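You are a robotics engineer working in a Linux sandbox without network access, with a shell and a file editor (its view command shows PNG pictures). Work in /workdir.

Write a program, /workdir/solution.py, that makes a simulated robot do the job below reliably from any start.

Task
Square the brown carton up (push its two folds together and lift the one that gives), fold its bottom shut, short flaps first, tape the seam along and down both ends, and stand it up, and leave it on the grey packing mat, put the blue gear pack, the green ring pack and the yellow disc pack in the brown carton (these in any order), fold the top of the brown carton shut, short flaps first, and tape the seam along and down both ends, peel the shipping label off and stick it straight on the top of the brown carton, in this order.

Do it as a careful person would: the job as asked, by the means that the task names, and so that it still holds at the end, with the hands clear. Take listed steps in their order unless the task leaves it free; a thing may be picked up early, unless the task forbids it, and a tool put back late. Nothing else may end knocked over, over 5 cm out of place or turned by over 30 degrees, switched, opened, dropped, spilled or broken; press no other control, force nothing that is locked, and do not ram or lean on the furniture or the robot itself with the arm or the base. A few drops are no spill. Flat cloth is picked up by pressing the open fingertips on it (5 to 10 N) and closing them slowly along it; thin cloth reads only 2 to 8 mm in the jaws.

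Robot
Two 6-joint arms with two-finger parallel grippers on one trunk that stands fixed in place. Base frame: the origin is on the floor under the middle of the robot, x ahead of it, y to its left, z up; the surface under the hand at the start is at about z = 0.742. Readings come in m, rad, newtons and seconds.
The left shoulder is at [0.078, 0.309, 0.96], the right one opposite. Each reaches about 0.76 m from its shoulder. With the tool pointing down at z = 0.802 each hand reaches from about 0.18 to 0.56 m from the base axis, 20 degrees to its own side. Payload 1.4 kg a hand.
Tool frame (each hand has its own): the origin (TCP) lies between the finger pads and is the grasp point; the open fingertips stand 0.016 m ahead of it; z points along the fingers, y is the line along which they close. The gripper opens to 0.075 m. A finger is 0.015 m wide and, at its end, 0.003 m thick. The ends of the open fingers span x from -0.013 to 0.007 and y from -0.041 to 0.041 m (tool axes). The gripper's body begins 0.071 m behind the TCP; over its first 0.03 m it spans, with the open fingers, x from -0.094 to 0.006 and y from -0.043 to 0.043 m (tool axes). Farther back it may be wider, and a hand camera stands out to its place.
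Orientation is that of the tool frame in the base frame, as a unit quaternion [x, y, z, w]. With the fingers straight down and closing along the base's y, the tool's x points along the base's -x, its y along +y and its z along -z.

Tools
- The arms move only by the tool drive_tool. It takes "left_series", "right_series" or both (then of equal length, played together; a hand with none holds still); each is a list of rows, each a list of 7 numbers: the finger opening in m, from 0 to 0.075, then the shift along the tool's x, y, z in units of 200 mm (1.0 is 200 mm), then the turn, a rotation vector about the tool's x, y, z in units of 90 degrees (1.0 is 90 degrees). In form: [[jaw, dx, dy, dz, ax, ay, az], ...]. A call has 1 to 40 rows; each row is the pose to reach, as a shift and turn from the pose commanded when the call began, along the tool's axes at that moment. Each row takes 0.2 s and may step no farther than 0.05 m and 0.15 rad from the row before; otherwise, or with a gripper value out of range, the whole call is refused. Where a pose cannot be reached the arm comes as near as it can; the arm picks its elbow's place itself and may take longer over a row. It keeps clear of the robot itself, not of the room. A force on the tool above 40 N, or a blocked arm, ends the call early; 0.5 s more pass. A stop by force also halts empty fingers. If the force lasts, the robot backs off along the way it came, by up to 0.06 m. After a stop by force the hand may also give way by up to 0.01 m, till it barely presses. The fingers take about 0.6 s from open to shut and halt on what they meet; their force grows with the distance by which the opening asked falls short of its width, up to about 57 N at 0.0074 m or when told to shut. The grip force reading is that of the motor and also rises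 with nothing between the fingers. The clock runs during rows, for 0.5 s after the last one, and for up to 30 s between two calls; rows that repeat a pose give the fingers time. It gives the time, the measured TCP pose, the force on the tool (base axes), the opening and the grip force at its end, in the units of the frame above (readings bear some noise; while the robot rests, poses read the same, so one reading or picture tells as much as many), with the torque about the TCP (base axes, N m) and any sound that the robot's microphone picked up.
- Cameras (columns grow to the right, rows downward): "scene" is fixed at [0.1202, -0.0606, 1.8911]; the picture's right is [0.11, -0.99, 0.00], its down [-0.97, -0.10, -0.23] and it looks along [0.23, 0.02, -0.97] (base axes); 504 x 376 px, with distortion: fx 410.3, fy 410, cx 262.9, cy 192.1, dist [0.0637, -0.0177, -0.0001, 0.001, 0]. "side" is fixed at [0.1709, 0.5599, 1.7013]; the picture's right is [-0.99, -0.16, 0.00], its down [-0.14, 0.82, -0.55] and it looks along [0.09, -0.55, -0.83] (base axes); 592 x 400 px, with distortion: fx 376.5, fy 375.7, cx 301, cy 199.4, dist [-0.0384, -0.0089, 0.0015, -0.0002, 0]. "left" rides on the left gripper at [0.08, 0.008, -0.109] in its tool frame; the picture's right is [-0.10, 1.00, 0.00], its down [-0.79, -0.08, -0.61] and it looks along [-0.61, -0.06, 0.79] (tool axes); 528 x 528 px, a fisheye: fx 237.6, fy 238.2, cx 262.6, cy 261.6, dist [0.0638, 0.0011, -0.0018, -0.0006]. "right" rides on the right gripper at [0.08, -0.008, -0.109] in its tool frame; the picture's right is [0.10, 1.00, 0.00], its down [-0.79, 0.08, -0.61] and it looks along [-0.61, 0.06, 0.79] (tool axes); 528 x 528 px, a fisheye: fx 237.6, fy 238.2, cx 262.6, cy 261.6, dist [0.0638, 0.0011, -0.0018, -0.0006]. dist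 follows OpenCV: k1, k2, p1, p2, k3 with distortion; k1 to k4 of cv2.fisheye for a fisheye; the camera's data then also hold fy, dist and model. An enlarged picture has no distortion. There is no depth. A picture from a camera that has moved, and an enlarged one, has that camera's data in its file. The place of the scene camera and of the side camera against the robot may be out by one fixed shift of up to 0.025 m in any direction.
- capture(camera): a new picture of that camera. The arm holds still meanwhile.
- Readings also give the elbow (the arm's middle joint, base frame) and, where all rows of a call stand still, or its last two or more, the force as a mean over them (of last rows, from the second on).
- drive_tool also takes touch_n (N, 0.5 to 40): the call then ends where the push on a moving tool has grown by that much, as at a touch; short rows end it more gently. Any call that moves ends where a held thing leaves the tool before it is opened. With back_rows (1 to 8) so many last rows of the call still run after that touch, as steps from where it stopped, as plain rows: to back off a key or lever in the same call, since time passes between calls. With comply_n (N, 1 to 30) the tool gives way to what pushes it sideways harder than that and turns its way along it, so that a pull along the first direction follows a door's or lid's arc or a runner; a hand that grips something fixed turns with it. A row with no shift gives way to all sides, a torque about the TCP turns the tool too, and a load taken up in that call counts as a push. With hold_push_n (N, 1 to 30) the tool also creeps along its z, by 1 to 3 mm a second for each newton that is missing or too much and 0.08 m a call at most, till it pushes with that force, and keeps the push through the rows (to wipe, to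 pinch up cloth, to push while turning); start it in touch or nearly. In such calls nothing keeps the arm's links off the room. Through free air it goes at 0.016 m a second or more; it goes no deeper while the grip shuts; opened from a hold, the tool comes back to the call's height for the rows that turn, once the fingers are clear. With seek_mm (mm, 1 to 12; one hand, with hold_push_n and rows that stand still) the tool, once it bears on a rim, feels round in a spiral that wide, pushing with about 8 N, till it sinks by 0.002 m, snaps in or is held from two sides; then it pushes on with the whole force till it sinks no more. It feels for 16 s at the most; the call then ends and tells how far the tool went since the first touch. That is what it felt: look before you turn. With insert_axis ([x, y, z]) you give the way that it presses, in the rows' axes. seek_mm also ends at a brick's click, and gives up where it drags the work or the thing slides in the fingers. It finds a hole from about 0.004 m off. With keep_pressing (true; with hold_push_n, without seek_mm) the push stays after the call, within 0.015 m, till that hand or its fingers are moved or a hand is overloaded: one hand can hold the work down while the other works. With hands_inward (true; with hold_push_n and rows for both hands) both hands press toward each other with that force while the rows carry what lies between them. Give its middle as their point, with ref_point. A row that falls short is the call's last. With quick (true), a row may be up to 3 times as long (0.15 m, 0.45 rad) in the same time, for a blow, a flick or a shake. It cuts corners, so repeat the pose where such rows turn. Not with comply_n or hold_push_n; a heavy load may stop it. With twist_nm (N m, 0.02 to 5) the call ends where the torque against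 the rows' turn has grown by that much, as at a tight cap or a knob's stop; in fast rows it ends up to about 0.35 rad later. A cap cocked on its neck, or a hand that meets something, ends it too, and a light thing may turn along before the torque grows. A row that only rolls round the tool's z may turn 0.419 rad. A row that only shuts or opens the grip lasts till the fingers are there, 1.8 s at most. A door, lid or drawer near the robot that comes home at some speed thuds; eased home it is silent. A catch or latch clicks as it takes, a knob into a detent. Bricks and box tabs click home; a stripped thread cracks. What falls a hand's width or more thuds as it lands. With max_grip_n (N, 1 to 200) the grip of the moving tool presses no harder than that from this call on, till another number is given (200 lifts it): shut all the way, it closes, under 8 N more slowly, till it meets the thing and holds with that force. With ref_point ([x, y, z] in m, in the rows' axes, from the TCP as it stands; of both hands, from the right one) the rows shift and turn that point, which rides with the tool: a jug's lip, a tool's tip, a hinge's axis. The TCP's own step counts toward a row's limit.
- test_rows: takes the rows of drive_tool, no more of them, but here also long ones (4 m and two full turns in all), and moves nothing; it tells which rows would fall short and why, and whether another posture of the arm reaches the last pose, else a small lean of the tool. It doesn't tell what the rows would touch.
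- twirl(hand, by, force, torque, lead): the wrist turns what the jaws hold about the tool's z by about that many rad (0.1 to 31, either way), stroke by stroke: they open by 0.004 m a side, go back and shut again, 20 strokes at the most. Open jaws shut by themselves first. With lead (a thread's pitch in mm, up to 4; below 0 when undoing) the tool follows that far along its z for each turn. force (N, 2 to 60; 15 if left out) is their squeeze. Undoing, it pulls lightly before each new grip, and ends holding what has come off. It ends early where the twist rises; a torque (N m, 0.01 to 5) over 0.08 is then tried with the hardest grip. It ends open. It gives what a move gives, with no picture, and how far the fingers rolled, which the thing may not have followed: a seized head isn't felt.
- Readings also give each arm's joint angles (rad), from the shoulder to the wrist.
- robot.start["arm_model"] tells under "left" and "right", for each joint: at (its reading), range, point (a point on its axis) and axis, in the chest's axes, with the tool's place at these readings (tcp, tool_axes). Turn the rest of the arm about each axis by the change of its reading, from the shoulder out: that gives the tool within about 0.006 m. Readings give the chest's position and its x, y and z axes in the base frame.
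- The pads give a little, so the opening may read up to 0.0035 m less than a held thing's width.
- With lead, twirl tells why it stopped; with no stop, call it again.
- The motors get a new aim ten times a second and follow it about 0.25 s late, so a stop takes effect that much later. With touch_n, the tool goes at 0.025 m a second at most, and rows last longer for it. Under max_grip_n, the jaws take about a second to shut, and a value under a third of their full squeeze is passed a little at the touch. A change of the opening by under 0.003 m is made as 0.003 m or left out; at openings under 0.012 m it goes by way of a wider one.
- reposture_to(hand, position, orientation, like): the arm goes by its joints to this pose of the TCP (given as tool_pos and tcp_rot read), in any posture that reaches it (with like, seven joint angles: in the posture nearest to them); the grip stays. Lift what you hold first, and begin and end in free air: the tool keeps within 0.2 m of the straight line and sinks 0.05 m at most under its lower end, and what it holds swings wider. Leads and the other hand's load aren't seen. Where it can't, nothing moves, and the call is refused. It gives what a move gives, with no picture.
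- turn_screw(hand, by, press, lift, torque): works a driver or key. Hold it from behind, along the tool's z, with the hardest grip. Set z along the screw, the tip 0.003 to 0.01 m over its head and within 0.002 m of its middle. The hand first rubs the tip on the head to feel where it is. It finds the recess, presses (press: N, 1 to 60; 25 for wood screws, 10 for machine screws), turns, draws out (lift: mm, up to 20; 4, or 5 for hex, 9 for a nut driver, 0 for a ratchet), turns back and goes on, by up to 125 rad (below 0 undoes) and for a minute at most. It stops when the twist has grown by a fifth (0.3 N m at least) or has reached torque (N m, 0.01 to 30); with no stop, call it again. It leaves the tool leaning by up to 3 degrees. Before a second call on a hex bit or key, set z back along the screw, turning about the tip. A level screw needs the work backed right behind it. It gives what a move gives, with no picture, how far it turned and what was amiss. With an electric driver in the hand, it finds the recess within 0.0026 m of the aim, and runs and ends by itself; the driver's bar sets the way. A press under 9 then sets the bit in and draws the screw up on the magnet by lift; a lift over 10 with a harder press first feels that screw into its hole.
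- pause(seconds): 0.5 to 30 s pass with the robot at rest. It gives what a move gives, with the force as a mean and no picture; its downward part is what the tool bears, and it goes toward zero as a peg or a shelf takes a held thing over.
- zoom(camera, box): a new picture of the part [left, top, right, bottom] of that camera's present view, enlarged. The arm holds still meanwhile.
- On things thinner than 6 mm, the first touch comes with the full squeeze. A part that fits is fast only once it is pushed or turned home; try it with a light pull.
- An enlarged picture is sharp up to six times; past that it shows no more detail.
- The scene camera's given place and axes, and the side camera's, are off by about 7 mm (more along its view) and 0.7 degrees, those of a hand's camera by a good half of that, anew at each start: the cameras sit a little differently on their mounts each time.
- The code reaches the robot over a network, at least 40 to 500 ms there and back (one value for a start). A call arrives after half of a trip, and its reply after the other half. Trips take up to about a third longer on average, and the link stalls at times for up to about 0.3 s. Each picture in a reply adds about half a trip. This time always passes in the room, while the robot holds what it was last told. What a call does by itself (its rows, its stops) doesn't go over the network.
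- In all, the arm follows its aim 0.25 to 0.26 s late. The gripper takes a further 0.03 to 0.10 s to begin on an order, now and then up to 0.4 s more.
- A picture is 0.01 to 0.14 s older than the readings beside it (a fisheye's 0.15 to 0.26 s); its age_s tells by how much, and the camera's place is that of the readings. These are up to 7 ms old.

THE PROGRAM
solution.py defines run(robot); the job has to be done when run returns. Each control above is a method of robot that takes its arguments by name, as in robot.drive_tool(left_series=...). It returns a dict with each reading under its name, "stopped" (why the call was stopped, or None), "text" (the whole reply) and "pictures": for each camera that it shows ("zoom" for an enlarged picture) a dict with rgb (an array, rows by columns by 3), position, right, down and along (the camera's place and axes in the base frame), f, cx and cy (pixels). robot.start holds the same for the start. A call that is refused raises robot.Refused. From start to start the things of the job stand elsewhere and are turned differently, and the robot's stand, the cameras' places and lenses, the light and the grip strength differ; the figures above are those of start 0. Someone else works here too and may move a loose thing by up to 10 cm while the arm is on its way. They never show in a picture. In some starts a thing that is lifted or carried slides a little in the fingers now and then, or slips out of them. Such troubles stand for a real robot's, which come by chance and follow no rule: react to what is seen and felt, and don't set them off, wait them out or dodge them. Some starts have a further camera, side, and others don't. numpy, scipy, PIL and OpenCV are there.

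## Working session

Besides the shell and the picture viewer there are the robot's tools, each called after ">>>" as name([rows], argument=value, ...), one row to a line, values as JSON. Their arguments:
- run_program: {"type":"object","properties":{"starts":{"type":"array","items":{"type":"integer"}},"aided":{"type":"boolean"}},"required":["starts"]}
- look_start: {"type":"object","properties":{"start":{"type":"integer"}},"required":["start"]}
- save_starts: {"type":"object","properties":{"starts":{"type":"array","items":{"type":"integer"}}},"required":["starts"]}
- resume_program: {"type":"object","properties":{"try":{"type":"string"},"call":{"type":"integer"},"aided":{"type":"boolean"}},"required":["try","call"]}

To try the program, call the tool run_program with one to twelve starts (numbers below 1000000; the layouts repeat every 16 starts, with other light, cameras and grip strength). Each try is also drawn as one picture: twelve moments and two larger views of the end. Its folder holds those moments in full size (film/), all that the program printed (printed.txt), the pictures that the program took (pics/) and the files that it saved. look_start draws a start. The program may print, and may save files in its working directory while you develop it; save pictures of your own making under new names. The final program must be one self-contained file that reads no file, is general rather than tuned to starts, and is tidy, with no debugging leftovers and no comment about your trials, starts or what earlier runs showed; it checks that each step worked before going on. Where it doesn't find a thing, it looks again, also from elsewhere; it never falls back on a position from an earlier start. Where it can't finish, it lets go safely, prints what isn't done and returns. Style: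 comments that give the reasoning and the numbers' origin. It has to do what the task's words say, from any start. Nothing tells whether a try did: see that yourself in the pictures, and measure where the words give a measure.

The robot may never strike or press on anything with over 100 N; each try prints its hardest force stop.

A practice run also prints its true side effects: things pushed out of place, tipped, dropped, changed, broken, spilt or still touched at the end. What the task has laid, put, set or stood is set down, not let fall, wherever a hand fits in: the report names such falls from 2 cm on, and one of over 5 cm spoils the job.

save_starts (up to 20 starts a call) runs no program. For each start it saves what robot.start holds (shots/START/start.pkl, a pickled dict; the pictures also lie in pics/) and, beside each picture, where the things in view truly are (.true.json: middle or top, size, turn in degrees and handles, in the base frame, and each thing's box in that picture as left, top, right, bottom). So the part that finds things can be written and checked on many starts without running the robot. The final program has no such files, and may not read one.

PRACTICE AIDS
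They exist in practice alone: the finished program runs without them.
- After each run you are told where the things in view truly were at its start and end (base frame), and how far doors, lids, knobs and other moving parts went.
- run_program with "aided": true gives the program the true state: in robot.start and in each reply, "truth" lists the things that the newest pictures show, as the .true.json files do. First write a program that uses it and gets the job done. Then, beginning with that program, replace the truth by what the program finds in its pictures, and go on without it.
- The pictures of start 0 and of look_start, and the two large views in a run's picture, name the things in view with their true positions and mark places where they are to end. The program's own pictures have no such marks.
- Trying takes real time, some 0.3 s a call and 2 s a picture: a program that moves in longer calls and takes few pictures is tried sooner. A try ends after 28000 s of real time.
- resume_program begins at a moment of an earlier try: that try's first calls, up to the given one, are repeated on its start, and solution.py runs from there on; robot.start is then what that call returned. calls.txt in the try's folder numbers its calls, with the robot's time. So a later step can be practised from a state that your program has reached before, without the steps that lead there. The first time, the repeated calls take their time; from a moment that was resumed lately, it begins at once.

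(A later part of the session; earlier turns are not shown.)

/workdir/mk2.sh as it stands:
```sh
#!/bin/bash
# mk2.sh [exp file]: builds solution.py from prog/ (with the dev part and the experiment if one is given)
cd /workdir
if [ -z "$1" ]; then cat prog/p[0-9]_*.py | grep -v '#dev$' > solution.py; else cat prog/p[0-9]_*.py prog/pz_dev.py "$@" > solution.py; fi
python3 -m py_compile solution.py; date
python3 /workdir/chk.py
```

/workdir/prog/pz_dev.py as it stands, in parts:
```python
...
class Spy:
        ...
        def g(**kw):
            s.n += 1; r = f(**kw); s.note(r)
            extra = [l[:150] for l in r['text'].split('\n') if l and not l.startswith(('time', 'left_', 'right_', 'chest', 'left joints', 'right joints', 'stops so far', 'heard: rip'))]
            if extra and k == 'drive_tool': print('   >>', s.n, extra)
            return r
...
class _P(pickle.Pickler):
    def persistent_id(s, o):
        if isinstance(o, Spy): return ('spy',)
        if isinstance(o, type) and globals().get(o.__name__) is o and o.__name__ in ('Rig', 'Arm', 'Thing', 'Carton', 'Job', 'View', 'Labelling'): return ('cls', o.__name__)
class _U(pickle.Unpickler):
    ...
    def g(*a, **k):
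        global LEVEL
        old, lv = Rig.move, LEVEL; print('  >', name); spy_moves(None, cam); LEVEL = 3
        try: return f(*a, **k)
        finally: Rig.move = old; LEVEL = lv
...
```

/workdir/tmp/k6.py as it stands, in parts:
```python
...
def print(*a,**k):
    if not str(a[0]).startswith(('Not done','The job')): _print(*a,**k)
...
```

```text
_pickle.PicklingError: Can't pickle <class '<run_path>.Feeder'>: import of module '<run_path>' failed

start 164: the program ran to its end; ended at 52 s after 31 calls; force stops 0; side effects: none; picture: runs/115_start164/film.png
truly, at the start (base frame, m): brown carton middle [0.564, -0.257, 0.744], turned -126.0 degrees; grey packing mat top [0.585, -0.25, 0.742], turned -90.0 degrees; blue gear pack middle [0.452, 0.23, 0.754], turned -51.0 degrees; brown carton inside top [0.528, -0.231, 0.82], turned -126.0 degrees; green ring pack middle [0.476, 0.001, 0.756], turned 156.0 degrees; yellow disc pack middle [0.484, 0.089, 0.754], turned 75.0 degrees; shipping label middle [0.686, 0.073, 0.815], turned -78.0 degrees; brown carton back bottom flap middle [0.405, -0.327, 0.753], turned to 0.0 degrees (shut 90.0, open 0.0); brown carton right bottom flap middle [0.387, -0.358, 0.746], turned to -0.0 degrees (shut 90.0, open 0.0); brown carton front bottom flap middle [0.492, -0.205, 0.744], turned to 0.0 degrees (shut 90.0, open 0.0); brown carton left bottom flap middle [0.516, -0.179, 0.75], turned to 0.0 degrees (shut 90.0, open 0.0); brown carton back wall middle [0.477, -0.379, 0.753], turned to 178.0 degrees (shut 90.0, open 0.0); brown carton left wall middle [0.585, -0.229, 0.75], turned to 2.0 degrees (shut 90.0, open 0.0); brown carton back top flap middle [0.549, -0.431, 0.753], turned to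 0.0 degrees (shut 90.0, open 0.0); brown carton front top flap middle [0.636, -0.309, 0.744], turned to 0.0 degrees (shut 90.0, open 0.0); brown carton left top flap middle [0.654, -0.278, 0.75], turned to 0.0 degrees (shut 90.0, open 0.0)
truly, at the end (base frame, m): brown carton middle [0.564, -0.257, 0.744], turned -126.0 degrees; grey packing mat top [0.585, -0.25, 0.742], turned -90.0 degrees; blue gear pack middle [0.452, 0.23, 0.754], turned -51.0 degrees; brown carton inside top [0.528, -0.231, 0.82], turned -126.0 degrees; green ring pack middle [0.476, 0.001, 0.756], turned 156.0 degrees; yellow disc pack middle [0.484, 0.089, 0.754], turned 75.0 degrees; shipping label middle [0.686, 0.073, 0.815], turned -78.0 degrees; label feeder middle [0.745, 0.086, 0.777], turned -78.0 degrees; red tape gun middle [0.569, -0.591, 0.769], turned 10.0 degrees; brown carton right top flap middle [0.525, -0.457, 0.746], turned to -0.0 degrees (shut 90.0, open 0.0); brown carton right wall middle [0.456, -0.408, 0.746], turned to 2.0 degrees (shut 90.0, open 0.0); brown carton left bottom flap middle [0.516, -0.179, 0.75], turned to 0.0 degrees (shut 90.0, open 0.0); brown carton back top flap middle [0.549, -0.431, 0.753], turned to 0.0 degrees (shut 90.0, open 0.0); brown carton back wall middle [0.477, -0.379, 0.753], turned to 178.0 degrees (shut 90.0, open 0.0); brown carton right bottom flap middle [0.387, -0.358, 0.746], turned to -0.0 degrees (shut 90.0, open 0.0); brown carton back bottom flap middle [0.405, -0.327, 0.753], turned to 0.0 degrees (shut 90.0, open 0.0)
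truly, parts that move: brown carton back bottom flap turns from 90 (shut) to 0 (open) degrees: 0 at the start, 0 to 0 on the way, 0 at the end; brown carton right bottom flap turns from 90 (shut) to 0 (open) degrees: -0 at the start, -0 to -0 on the way, -0 at the end; brown carton front bottom flap turns from 90 (shut) to 0 (open) degrees: 0 at the start, 0 to 0 on the way, 0 at the end; brown carton left bottom flap turns from 90 (shut) to 0 (open) degrees: 0 at the start, 0 to 0 on the way, 0 at the end; brown carton back wall turns from 90 (shut) to 0 (open) degrees: 178 at the start, 178 to 178 on the way, 178 at the end; brown carton left wall turns from 90 (shut) to 0 (open) degrees: 2 at the start, 2 to 2 on the way, 2 at the end; brown carton back top flap turns from 90 (shut) to 0 (open) degrees: 0 at the start, 0 to 0 on the way, 0 at the end; brown carton front top flap turns from 90 (shut) to 0 (open) degrees: 0 at the start, 0 to 0 on the way, 0 at the end
31 END g.form))  #dev
    ~~~~~~^^^^^^^^^^^^^^^^^^^^^^^^^^^^^^^^^^^^^^^^^^^^
  File "solution.py", line 3113, in report
    dump(dict(views=[pack_view(v) for v in views], thing=thing, before=before, truth=s.truth, mat=rig.mat), 'look_%d.pkl' % s.n)
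    ~~~~^^^^^^^^^^^^^^^^^^^^^^^^^^^^^^^^^^^^^^^^^^^^^^^^^^^^^^^^^^^^^^^^^^^^^^^^^^^^^^^^^^^^^^^^^^^^^^^^^^^^^^^^^^^^^^^^^^^^^^^^
  File "solution.py", line 3095, in dump
    with open(f, 'wb') as h: _P(h).dump(o)
                             ~~~~~~~~~~^^^
_pickle.PicklingError: Can't pickle <class '<run_path>.Feeder'>: import of module '<run_path>' failed

start 167: the program ran to its end; ended at 58 s after 31 calls; force stops 0; side effects: none; picture: runs/115_start167/film.png
truly, at the start (base frame, m): brown carton middle [0.526, -0.276, 0.744], turned -77.0 degrees; grey packing mat top [0.585, -0.3, 0.742], turned -90.0 degrees; blue gear pack middle [0.556, 0.147, 0.754], turned 41.0 degrees; brown carton inside top [0.483, -0.286, 0.82], turned -77.0 degrees; green ring pack middle [0.411, 0.105, 0.755], turned -96.0 degrees; yellow disc pack middle [0.506, -0.044, 0.754], turned 150.0 degrees; shipping label middle [0.747, 0.015, 0.815], turned -85.0 degrees; brown carton left bottom flap middle [0.435, -0.261, 0.75], turned to 0.0 degrees (shut 90.0, open 0.0); brown carton front bottom flap middle [0.439, -0.296, 0.744], turned to 0.0 degrees (shut 90.0, open 0.0); brown carton left wall middle [0.518, -0.242, 0.75], turned to 2.0 degrees (shut 90.0, open 0.0); brown carton left top flap middle [0.601, -0.223, 0.75], turned to 0.0 degrees (shut 90.0, open 0.0); brown carton back bottom flap middle [0.473, -0.442, 0.753], turned to 0.0 degrees (shut 90.0, open 0.0); brown carton front top flap middle [0.613, -0.256, 0.744], turned to 0.0 degrees (shut 90.0, open 0.0); brown carton back wall middle [0.56, -0.422, 0.753], turned to 178.0 degrees (shut 90.0, open 0.0); brown carton back top flap middle [0.646, -0.402, 0.753], turned to 0.0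 degrees (shut 90.0, open 0.0)
truly, at the end (base frame, m): brown carton middle [0.526, -0.276, 0.744], turned -77.0 degrees; grey packing mat top [0.585, -0.3, 0.742], turned -90.0 degrees; blue gear pack middle [0.556, 0.147, 0.754], turned 41.0 degrees; brown carton inside top [0.483, -0.286, 0.82], turned -77.0 degrees; green ring pack middle [0.411, 0.105, 0.755], turned -96.0 degrees; yellow disc pack middle [0.506, -0.044, 0.754], turned 150.0 degrees; shipping label middle [0.747, 0.015, 0.815], turned -85.0 degrees; label feeder middle [0.807, 0.02, 0.777], turned -85.0 degrees; red tape gun middle [0.569, -0.641, 0.769], turned 10.0 degrees; brown carton right bottom flap middle [0.485, -0.475, 0.746], turned to -0.0 degrees (shut 90.0, open 0.0); brown carton back bottom flap middle [0.473, -0.442, 0.753], turned to 0.0 degrees (shut 90.0, open 0.0); brown carton back wall middle [0.56, -0.422, 0.753], turned to 178.0 degrees (shut 90.0, open 0.0); brown carton left top flap middle [0.601, -0.223, 0.75], turned to 0.0 degrees (shut 90.0, open 0.0); brown carton front top flap middle [0.613, -0.256, 0.744], turned to 0.0 degrees (shut 90.0, open 0.0); brown carton front bottom flap middle [0.439, -0.296, 0.744], turned to 0.0 degrees (shut 90.0, open 0.0); brown carton left wall middle [0.518, -0.242, 0.75], turned to 2.0 degrees (shut 90.0, open 0.0)
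truly, parts that move: brown carton left bottom flap turns from 90 (shut) to 0 (open) degrees: 0 at the start, 0 to 0 on the way, 0 at the end; brown carton front bottom flap turns from 90 (shut) to 0 (open) degrees: 0 at the start, 0 to 0 on the way, 0 at the end; brown carton left wall turns from 90 (shut) to 0 (open) degrees: 2 at the start, 2 to 2 on the way, 2 at the end; brown carton left top flap turns from 90 (shut) to 0 (open) degrees: 0 at the start, 0 to 0 on the way, 0 at the end; brown carton back bottom flap turns from 90 (shut) to 0 (open) degrees: 0 at the start, 0 to 0 on the way, 0 at the end; brown carton front top flap turns from 90 (shut) to 0 (open) degrees: 0 at the start, 0 to 0 on the way, 0 at the end; brown carton back wall turns from 90 (shut) to 0 (open) degrees: 178 at the start, 178 to 178 on the way, 178 at the end; brown carton back top flap turns from 90 (shut) to 0 (open) degrees: 0 at the start, 0 to 0 on the way, 0 at the end
31 END g.form))  #dev
    ~~~~~~^^^^^^^^^^^^^^^^^^^^^^^^^^^^^^^^^^^^^^^^^^^^
  File "solution.py", line 3113, in report
    dump(dict(views=[pack_view(v) for v in views], thing=thing, before=before, truth=s.truth, mat=rig.mat), 'look_%d.pkl' % s.n)
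    ~~~~^^^^^^^^^^^^^^^^^^^^^^^^^^^^^^^^^^^^^^^^^^^^^^^^^^^^^^^^^^^^^^^^^^^^^^^^^^^^^^^^^^^^^^^^^^^^^^^^^^^^^^^^^^^^^^^^^^^^^^^^
  File "solution.py", line 3095, in dump
    with open(f, 'wb') as h: _P(h).dump(o)
                             ~~~~~~~~~~^^^
_pickle.PicklingError: Can't pickle <class '<run_path>.Feeder'>: import of module '<run_path>' failed

start 154: the program ran to its end; ended at 85 s after 38 calls; force stops 0; side effects: none; picture: runs/115_start154/film.png
truly, at the start (base frame, m): brown carton middle [0.504, -0.13, 0.744], turned -92.0 degrees; grey packing mat top [0.485, -0.15, 0.742], turned -90.0 degrees; blue gear pack middle [0.482, 0.146, 0.754], turned -116.0 degrees; brown carton inside top [0.46, -0.128, 0.82], turned -92.0 degrees; green ring pack middle [0.344, 0.148, 0.755], turned -24.0 degrees; yellow disc pack middle [0.433, 0.242, 0.754], turned -89.0 degrees; shipping label middle [0.655, 0.084, 0.815], turned -103.0 degrees; brown carton front bottom flap middle [0.416, -0.127, 0.744], turned to 0.0 degrees (shut 90.0, open 0.0); brown carton left bottom flap middle [0.421, -0.092, 0.75], turned to 0.0 degrees (shut 90.0, open 0.0); brown carton back bottom flap middle [0.409, -0.276, 0.753], turned to 0.0 degrees (shut 90.0, open 0.0); brown carton right bottom flap middle [0.412, -0.312, 0.746], turned to -0.0 degrees (shut 90.0, open 0.0); brown carton left wall middle [0.506, -0.095, 0.75], turned to 2.0 degrees (shut 90.0, open 0.0); brown carton back wall middle [0.498, -0.28, 0.753], turned to 178.0 degrees (shut 90.0, open 0.0); brown carton right wall middle [0.497, -0.315, 0.746], turned to 2.0 degrees (shut 90.0, open 0.0); brown carton left top flap middle [0.591, -0.099, 0.75], turned to 0.0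 degrees (shut 90.0, open 0.0); brown carton front top flap middle [0.593, -0.134, 0.744], turned to 0.0 degrees (shut 90.0, open 0.0)
truly, at the end (base frame, m): brown carton middle [0.504, -0.13, 0.744], turned -92.0 degrees; grey packing mat top [0.485, -0.15, 0.742], turned -90.0 degrees; blue gear pack middle [0.482, 0.146, 0.754], turned -116.0 degrees; brown carton inside top [0.46, -0.128, 0.82], turned -92.0 degrees; green ring pack middle [0.344, 0.148, 0.755], turned -24.0 degrees; yellow disc pack middle [0.433, 0.242, 0.754], turned -89.0 degrees; shipping label middle [0.655, 0.084, 0.815], turned -103.0 degrees; label feeder middle [0.714, 0.071, 0.777], turned -103.0 degrees; brown carton right bottom flap middle [0.412, -0.312, 0.746], turned to -0.0 degrees (shut 90.0, open 0.0); red tape gun middle [0.469, -0.491, 0.769], turned 10.0 degrees; brown carton back bottom flap middle [0.409, -0.276, 0.753], turned to 0.0 degrees (shut 90.0, open 0.0); brown carton right wall middle [0.497, -0.315, 0.746], turned to 2.0 degrees (shut 90.0, open 0.0); brown carton left top flap middle [0.591, -0.099, 0.75], turned to 0.0 degrees (shut 90.0, open 0.0); brown carton back wall middle [0.498, -0.28, 0.753], turned to 178.0 degrees (shut 90.0, open 0.0); brown carton left wall middle [0.506, -0.095, 0.75], turned to 2.0 degrees (shut 90.0, open 0.0); brown carton front top flap middle [0.593, -0.134, 0.744], turned to 0.0 degrees (shut 90.0, open 0.0)
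truly, parts that move: brown carton front bottom flap turns from 90 (shut) to 0 (open) degrees: 0 at the start, 0 to 0 on the way, 0 at the end; brown carton left bottom flap turns from 90 (shut) to 0 (open) degrees: 0 at the start, 0 to 0 on the way, 0 at the end; brown carton back bottom flap turns from 90 (shut) to 0 (open) degrees: 0 at the start, 0 to 0 on the way, 0 at the end; brown carton right bottom flap turns from 90 (shut) to 0 (open) degrees: -0 at the start, -0 to -0 on the way, -0 at the end; brown carton left wall turns from 90 (shut) to 0 (open) degrees: 2 at the start, 2 to 2 on the way, 2 at the end; brown carton back wall turns from 90 (shut) to 0 (open) degrees: 178 at the start, 178 to 178 on the way, 178 at the end; brown carton right wall turns from 90 (shut) to 0 (open) degrees: 2 at the start, 2 to 2 on the way, 2 at the end; brown carton left top flap turns from 90 (shut) to 0 (open) degrees: 0 at the start, 0 to 0 on the way, 0 at the end
38 END g.form))  #dev
    ~~~~~~^^^^^^^^^^^^^^^^^^^^^^^^^^^^^^^^^^^^^^^^^^^^
  File "solution.py", line 3113, in report
    dump(dict(views=[pack_view(v) for v in views], thing=thing, before=before, truth=s.truth, mat=rig.mat), 'look_%d.pkl' % s.n)
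    ~~~~^^^^^^^^^^^^^^^^^^^^^^^^^^^^^^^^^^^^^^^^^^^^^^^^^^^^^^^^^^^^^^^^^^^^^^^^^^^^^^^^^^^^^^^^^^^^^^^^^^^^^^^^^^^^^^^^^^^^^^^^
  File "solution.py", line 3095, in dump
    with open(f, 'wb') as h: _P(h).dump(o)
                             ~~~~~~~~~~^^^
_pickle.PicklingError: Can't pickle <class '<run_path>.Feeder'>: import of module '<run_path>' failed

start 158: the program ran to its end; ended at 53 s after 31 calls; force stops 0; side effects: none; picture: runs/115_start158/film.png
truly, at the start (base frame, m): brown carton middle [0.341, -0.294, 0.744], turned -84.0 degrees; grey packing mat top [0.385, -0.3, 0.742], turned -90.0 degrees; blue gear pack middle [0.426, 0.098, 0.754], turned -161.0 degrees; brown carton inside top [0.296, -0.298, 0.82], turned -84.0 degrees; green ring pack middle [0.241, -0.043, 0.755], turned -4.0 degrees; yellow disc pack middle [0.315, 0.092, 0.754], turned 27.0 degrees; shipping label middle [0.527, -0.027, 0.815], turned -61.0 degrees; brown carton left bottom flap middle [0.253, -0.267, 0.75], turned to 0.0 degrees (shut 90.0, open 0.0); brown carton left wall middle [0.337, -0.259, 0.75], turned to 2.0 degrees (shut 90.0, open 0.0); brown carton front bottom flap middle [0.252, -0.303, 0.744], turned to 0.0 degrees (shut 90.0, open 0.0); brown carton left top flap middle [0.422, -0.25, 0.75], turned to 0.0 degrees (shut 90.0, open 0.0); brown carton front top flap middle [0.429, -0.285, 0.744], turned to 0.0 degrees (shut 90.0, open 0.0); brown carton back bottom flap middle [0.267, -0.452, 0.753], turned to 0.0 degrees (shut 90.0, open 0.0); brown carton back wall middle [0.356, -0.443, 0.753], turned to 178.0 degrees (shut 90.0, open 0.0); brown carton right bottom flap middle [0.275, -0.486, 0.746], turned to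 -0.0 degrees (shut 90.0, open 0.0); brown carton right wall middle [0.359, -0.478, 0.746], turned to 2.0 degrees (shut 90.0, open 0.0)
truly, at the end (base frame, m): brown carton middle [0.341, -0.294, 0.744], turned -84.0 degrees; grey packing mat top [0.385, -0.3, 0.742], turned -90.0 degrees; blue gear pack middle [0.426, 0.098, 0.754], turned -161.0 degrees; brown carton inside top [0.296, -0.298, 0.82], turned -84.0 degrees; green ring pack middle [0.241, -0.043, 0.755], turned -4.0 degrees; yellow disc pack middle [0.315, 0.092, 0.754], turned 27.0 degrees; shipping label middle [0.527, -0.027, 0.815], turned -61.0 degrees; label feeder middle [0.58, 0.002, 0.777], turned -61.0 degrees; red tape gun middle [0.369, -0.641, 0.769], turned 10.0 degrees; brown carton right bottom flap middle [0.275, -0.486, 0.746], turned to -0.0 degrees (shut 90.0, open 0.0); brown carton right wall middle [0.359, -0.478, 0.746], turned to 2.0 degrees (shut 90.0, open 0.0); brown carton back bottom flap middle [0.267, -0.452, 0.753], turned to 0.0 degrees (shut 90.0, open 0.0); brown carton back wall middle [0.356, -0.443, 0.753], turned to 178.0 degrees (shut 90.0, open 0.0); brown carton right top flap middle [0.444, -0.469, 0.746], turned to -0.0 degrees (shut 90.0, open 0.0); brown carton back top flap middle [0.444, -0.434, 0.753], turned to 0.0 degrees (shut 90.0, open 0.0); brown carton left top flap middle [0.422, -0.25, 0.75], turned to 0.0 degrees (shut 90.0, open 0.0)
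truly, parts that move: brown carton left bottom flap turns from 90 (shut) to 0 (open) degrees: 0 at the start, 0 to 0 on the way, 0 at the end; brown carton left wall turns from 90 (shut) to 0 (open) degrees: 2 at the start, 2 to 2 on the way, 2 at the end; brown carton front bottom flap turns from 90 (shut) to 0 (open) degrees: 0 at the start, 0 to 0 on the way, 0 at the end; brown carton left top flap turns from 90 (shut) to 0 (open) degrees: 0 at the start, 0 to 0 on the way, 0 at the end; brown carton front top flap turns from 90 (shut) to 0 (open) degrees: 0 at the start, 0 to 0 on the way, 0 at the end; brown carton back bottom flap turns from 90 (shut) to 0 (open) degrees: 0 at the start, 0 to 0 on the way, 0 at the end; brown carton back wall turns from 90 (shut) to 0 (open) degrees: 178 at the start, 178 to 178 on the way, 178 at the end; brown carton right bottom flap turns from 90 (shut) to 0 (open) degrees: -0 at the start, -0 to -0 on the way, -0 at the end
31 END g.form))  #dev
    ~~~~~~^^^^^^^^^^^^^^^^^^^^^^^^^^^^^^^^^^^^^^^^^^^^
  File "solution.py", line 3113, in report
    dump(dict(views=[pack_view(v) for v in views], thing=thing, before=before, truth=s.truth, mat=rig.mat), 'look_%d.pkl' % s.n)
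    ~~~~^^^^^^^^^^^^^^^^^^^^^^^^^^^^^^^^^^^^^^^^^^^^^^^^^^^^^^^^^^^^^^^^^^^^^^^^^^^^^^^^^^^^^^^^^^^^^^^^^^^^^^^^^^^^^^^^^^^^^^^^
  File "solution.py", line 3095, in dump
    with open(f, 'wb') as h: _P(h).dump(o)
                             ~~~~~~~~~~^^^
_pickle.PicklingError: Can't pickle <class '<run_path>.Feeder'>: import of module '<run_path>' failed

start 159: the program ran to its end; ended at 64 s after 35 calls; force stops 0; side effects: none; picture: runs/115_start159/film.png
truly, at the start (base frame, m): grey packing mat top [0.385, -0.25, 0.742], turned -90.0 degrees; blue gear pack middle [0.421, 0.026, 0.754], turned -21.0 degrees; brown carton inside top [0.383, -0.174, 0.82], turned -117.0 degrees; green ring pack middle [0.493, 0.206, 0.755], turned 77.0 degrees; yellow disc pack middle [0.277, 0.13, 0.754], turned 139.0 degrees; shipping label middle [0.585, -0.022, 0.815], turned -65.0 degrees; brown carton front bottom flap middle [0.344, -0.154, 0.744], turned to 0.0 degrees (shut 90.0, open 0.0); brown carton left bottom flap middle [0.363, -0.124, 0.75], turned to 0.0 degrees (shut 90.0, open 0.0); brown carton left wall middle [0.439, -0.163, 0.75], turned to 2.0 degrees (shut 90.0, open 0.0); brown carton back bottom flap middle [0.276, -0.288, 0.753], turned to 0.0 degrees (shut 90.0, open 0.0); brown carton back wall middle [0.356, -0.328, 0.753], turned to 178.0 degrees (shut 90.0, open 0.0); brown carton right bottom flap middle [0.264, -0.321, 0.746], turned to -0.0 degrees (shut 90.0, open 0.0); brown carton right wall middle [0.34, -0.359, 0.746], turned to 2.0 degrees (shut 90.0, open 0.0); brown carton front top flap middle [0.503, -0.234, 0.744], turned to 0.0 degrees (shut 90.0, open 0.0); brown carton left top flap middle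 [0.515, -0.201, 0.75], turned to 0.0 degrees (shut 90.0, open 0.0); brown carton back top flap middle [0.435, -0.368, 0.753], turned to 0.0 degrees (shut 90.0, open 0.0)
truly, at the end (base frame, m): brown carton middle [0.423, -0.194, 0.744], turned -117.0 degrees; grey packing mat top [0.385, -0.25, 0.742], turned -90.0 degrees; blue gear pack middle [0.421, 0.026, 0.754], turned -21.0 degrees; brown carton inside top [0.383, -0.174, 0.82], turned -117.0 degrees; green ring pack middle [0.493, 0.206, 0.755], turned 77.0 degrees; yellow disc pack middle [0.277, 0.13, 0.754], turned 139.0 degrees; shipping label middle [0.585, -0.022, 0.815], turned -65.0 degrees; label feeder middle [0.639, 0.003, 0.777], turned -65.0 degrees; red tape gun middle [0.369, -0.591, 0.769], turned 10.0 degrees; brown carton left wall middle [0.439, -0.163, 0.75], turned to 2.0 degrees (shut 90.0, open 0.0); brown carton left bottom flap middle [0.363, -0.124, 0.75], turned to 0.0 degrees (shut 90.0, open 0.0); brown carton left top flap middle [0.515, -0.201, 0.75], turned to 0.0 degrees (shut 90.0, open 0.0); brown carton right top flap middle [0.416, -0.397, 0.746], turned to -0.0 degrees (shut 90.0, open 0.0); brown carton right wall middle [0.34, -0.359, 0.746], turned to 2.0 degrees (shut 90.0, open 0.0); brown carton back wall middle [0.356, -0.328, 0.753], turned to 178.0 degrees (shut 90.0, open 0.0); brown carton back top flap middle [0.435, -0.368, 0.753], turned to 0.0 degrees (shut 90.0, open 0.0)
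truly, parts that move: brown carton front bottom flap turns from 90 (shut) to 0 (open) degrees: 0 at the start, 0 to 0 on the way, 0 at the end; brown carton left bottom flap turns from 90 (shut) to 0 (open) degrees: 0 at the start, 0 to 0 on the way, 0 at the end; brown carton left wall turns from 90 (shut) to 0 (open) degrees: 2 at the start, 2 to 2 on the way, 2 at the end; brown carton back bottom flap turns from 90 (shut) to 0 (open) degrees: 0 at the start, 0 to 0 on the way, 0 at the end; brown carton back wall turns from 90 (shut) to 0 (open) degrees: 178 at the start, 178 to 178 on the way, 178 at the end; brown carton right bottom flap turns from 90 (shut) to 0 (open) degrees: -0 at the start, -0 to -0 on the way, -0 at the end; brown carton right wall turns from 90 (shut) to 0 (open) degrees: 2 at the start, 2 to 2 on the way, 2 at the end; brown carton front top flap turns from 90 (shut) to 0 (open) degrees: 0 at the start, 0 to 0 on the way, 0 at the end
35 END g.form))  #dev
    ~~~~~~^^^^^^^^^^^^^^^^^^^^^^^^^^^^^^^^^^^^^^^^^^^^
  File "solution.py", line 3113, in report
    dump(dict(views=[pack_view(v) for v in views], thing=thing, before=before, truth=s.truth, mat=rig.mat), 'look_%d.pkl' % s.n)
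    ~~~~^^^^^^^^^^^^^^^^^^^^^^^^^^^^^^^^^^^^^^^^^^^^^^^^^^^^^^^^^^^^^^^^^^^^^^^^^^^^^^^^^^^^^^^^^^^^^^^^^^^^^^^^^^^^^^^^^^^^^^^^
  File "solution.py", line 3095, in dump
    with open(f, 'wb') as h: _P(h).dump(o)
                             ~~~~~~~~~~^^^
_pickle.PicklingError: Can't pickle <class '<run_path>.Feeder'>: import of module '<run_path>' failed
```

```bash
cd /workdir; grep -n -B1 -A7 "^class _P" prog/pz_dev.py | cut -c1-220; sed -i "s/\bCarton, /Carton, Feeder, /;s/'Carton', /'Carton', 'Feeder', /" prog/pz_dev.py; echo ---; grep -n "Feeder" prog/pz_dev.py | cut -c1-220; ./mk2.sh exp/i1.py; python3 - <<'E'
import runpy,os
os.chdir('/workdir/tmp'); g=runpy.run_path('/workdir/solution.py'); g['dump'](dict(a=g['Feeder']()),'x.pkl'); print('ok')
E
```

```text
34-def fmt(v, k=1e3, n=0): return '[' + ' '.join('%.*f' % (n, x * k) for x in np.ravel(v)) + ']'
35:class _P(pickle.Pickler):
36-    def persistent_id(s, o):
37-        if isinstance(o, Spy): return ('spy',)
38-        if isinstance(o, type) and globals().get(o.__name__) is o and o.__name__ in ('Rig', 'Arm', 'Thing', 'Carton', 'Job', 'View', 'Labelling'): return ('cls', o.__name__)
39-class _U(pickle.Unpickler):
40-    def persistent_load(s, p): return SPY[0] if p[0] == 'spy' else globals()[p[1]]
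41-def dump(o, f):
42-    with open(f, 'wb') as h: _P(h).dump(o)
---
38:        if isinstance(o, type) and globals().get(o.__name__) is o and o.__name__ in ('Rig', 'Arm', 'Thing', 'Carton', 'Feeder', 'Job', 'View', 'Labelling'): return ('cls', o.__name__)
195:new_feeder = Feeder
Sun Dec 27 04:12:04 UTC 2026
ok
```

```bash
cd /workdir; ls prog exp | head -80; cat exp/i1.py; head -5 solution.py
```

```text
exp:
e1.py
e10.py
e11.py
e12.py
e13.py
e14.py
e15.py
e16.py
e17.py
e18.py
e19.py
e2.py
e20.py
e21.py
e22.py
e23.py
e24.py
e25.py
e26.py
e27.py
e28.py
e29.py
e3.py
e30.py
e31.py
e32.py
e33.py
e34.py
e35.py
e36.py
e37.py
e38.py
e39.py
e4.py
e40.py
e41.py
e42.py
e5.py
e6.py
e7.py
e8.py
e9.py
f1.py
f10.py
f11.py
f12.py
f13.py
f14.py
f2.py
f3.py
f4.py
f5.py
f6.py
f7.py
f8.py
f9.py
g1.py
g2.py
g3.py
h1.py
h2.py
h3.py
i1.py

prog:
p0_geometry.py
p1_arm.py
p2_drive.py
p3_vision.py
p4_things.py
p5_carton.py
p6_flaps.py
p7_tape.py
p8_fill.py
p9_job.py
pz_dev.py
def peeled(L, what):
    rig,arm,f=L.rig,L.arm,L.feeder; v=take_view(rig,arm); t=SPY[0].truth['shipping label']; ft=SPY[0].truth['label feeder']
    c=carry(to_model(rig),vec(*t['centre'])); F=flat_pose(0,0,heading(f.label[:3,0]),0)
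    print('END',what,'tip-label',fmt((carry(arm.pose,TIP)-c)@axes(F)),'label moved',fmt((c-L.c0)@axes(F)),'yaw',t['yaw']-L.y0,'tilt',t['tilt'],'gap %.1f'%(1e3*arm.gap),'lag',fmt(arm.lag()))
def run(robot):
    global LEVEL; LEVEL=1; TRACE[:]=[0]; to_file(); capped(3,900)
    spy = Spy(robot); job=Job(spy)
    try:
        STOP[0]=1; job.work(); rig=job.rig; c=copy.copy(job.carton); c.form=np.r_[90.,np.full(8,90)]; g=job.goal('upright'); c.lay(*place(g)[:2],-85.5,True); c.name='carton'
        rig.things.append(c); rig.park(rig.right); see_feeder(rig,job.feeder)
        L=first_of(lambda option: Labelling(rig, job.feeder, c, *option), list(itertools.product((0.6, 0.1), rig.arms)))
        t=spy.truth['shipping label']; L.c0=carry(to_model(rig),vec(*t['centre'])); L.y0=t['yaw']; m=inverse(job.feeder.label)@L.way[1]
        print('END',L.arm.name,'plan tip',fmt(carry(m,TIP)),'z',fmt(m[:3,2],1,2))
        L.peel(); peeled(L,'out'); rig.travel(L.arm,L.way[4]); peeled(L,'over')
        print('END in feeder',L.is_in_feeder())
    except Exception:
        import traceback; print('END', traceback.format_exc()[-600:])
"""Squares, tapes, fills, shuts and labels a carton with two soft arms.

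The arms' readings are off by some degrees, so the outline of the packing mat serves as a calibration target:
each hand picture refines a model of where that hand truly is. All places below are in the base frame as
that model sees it, in metres; angles are in degrees unless they are joint angles. Each step of the job looks,
```

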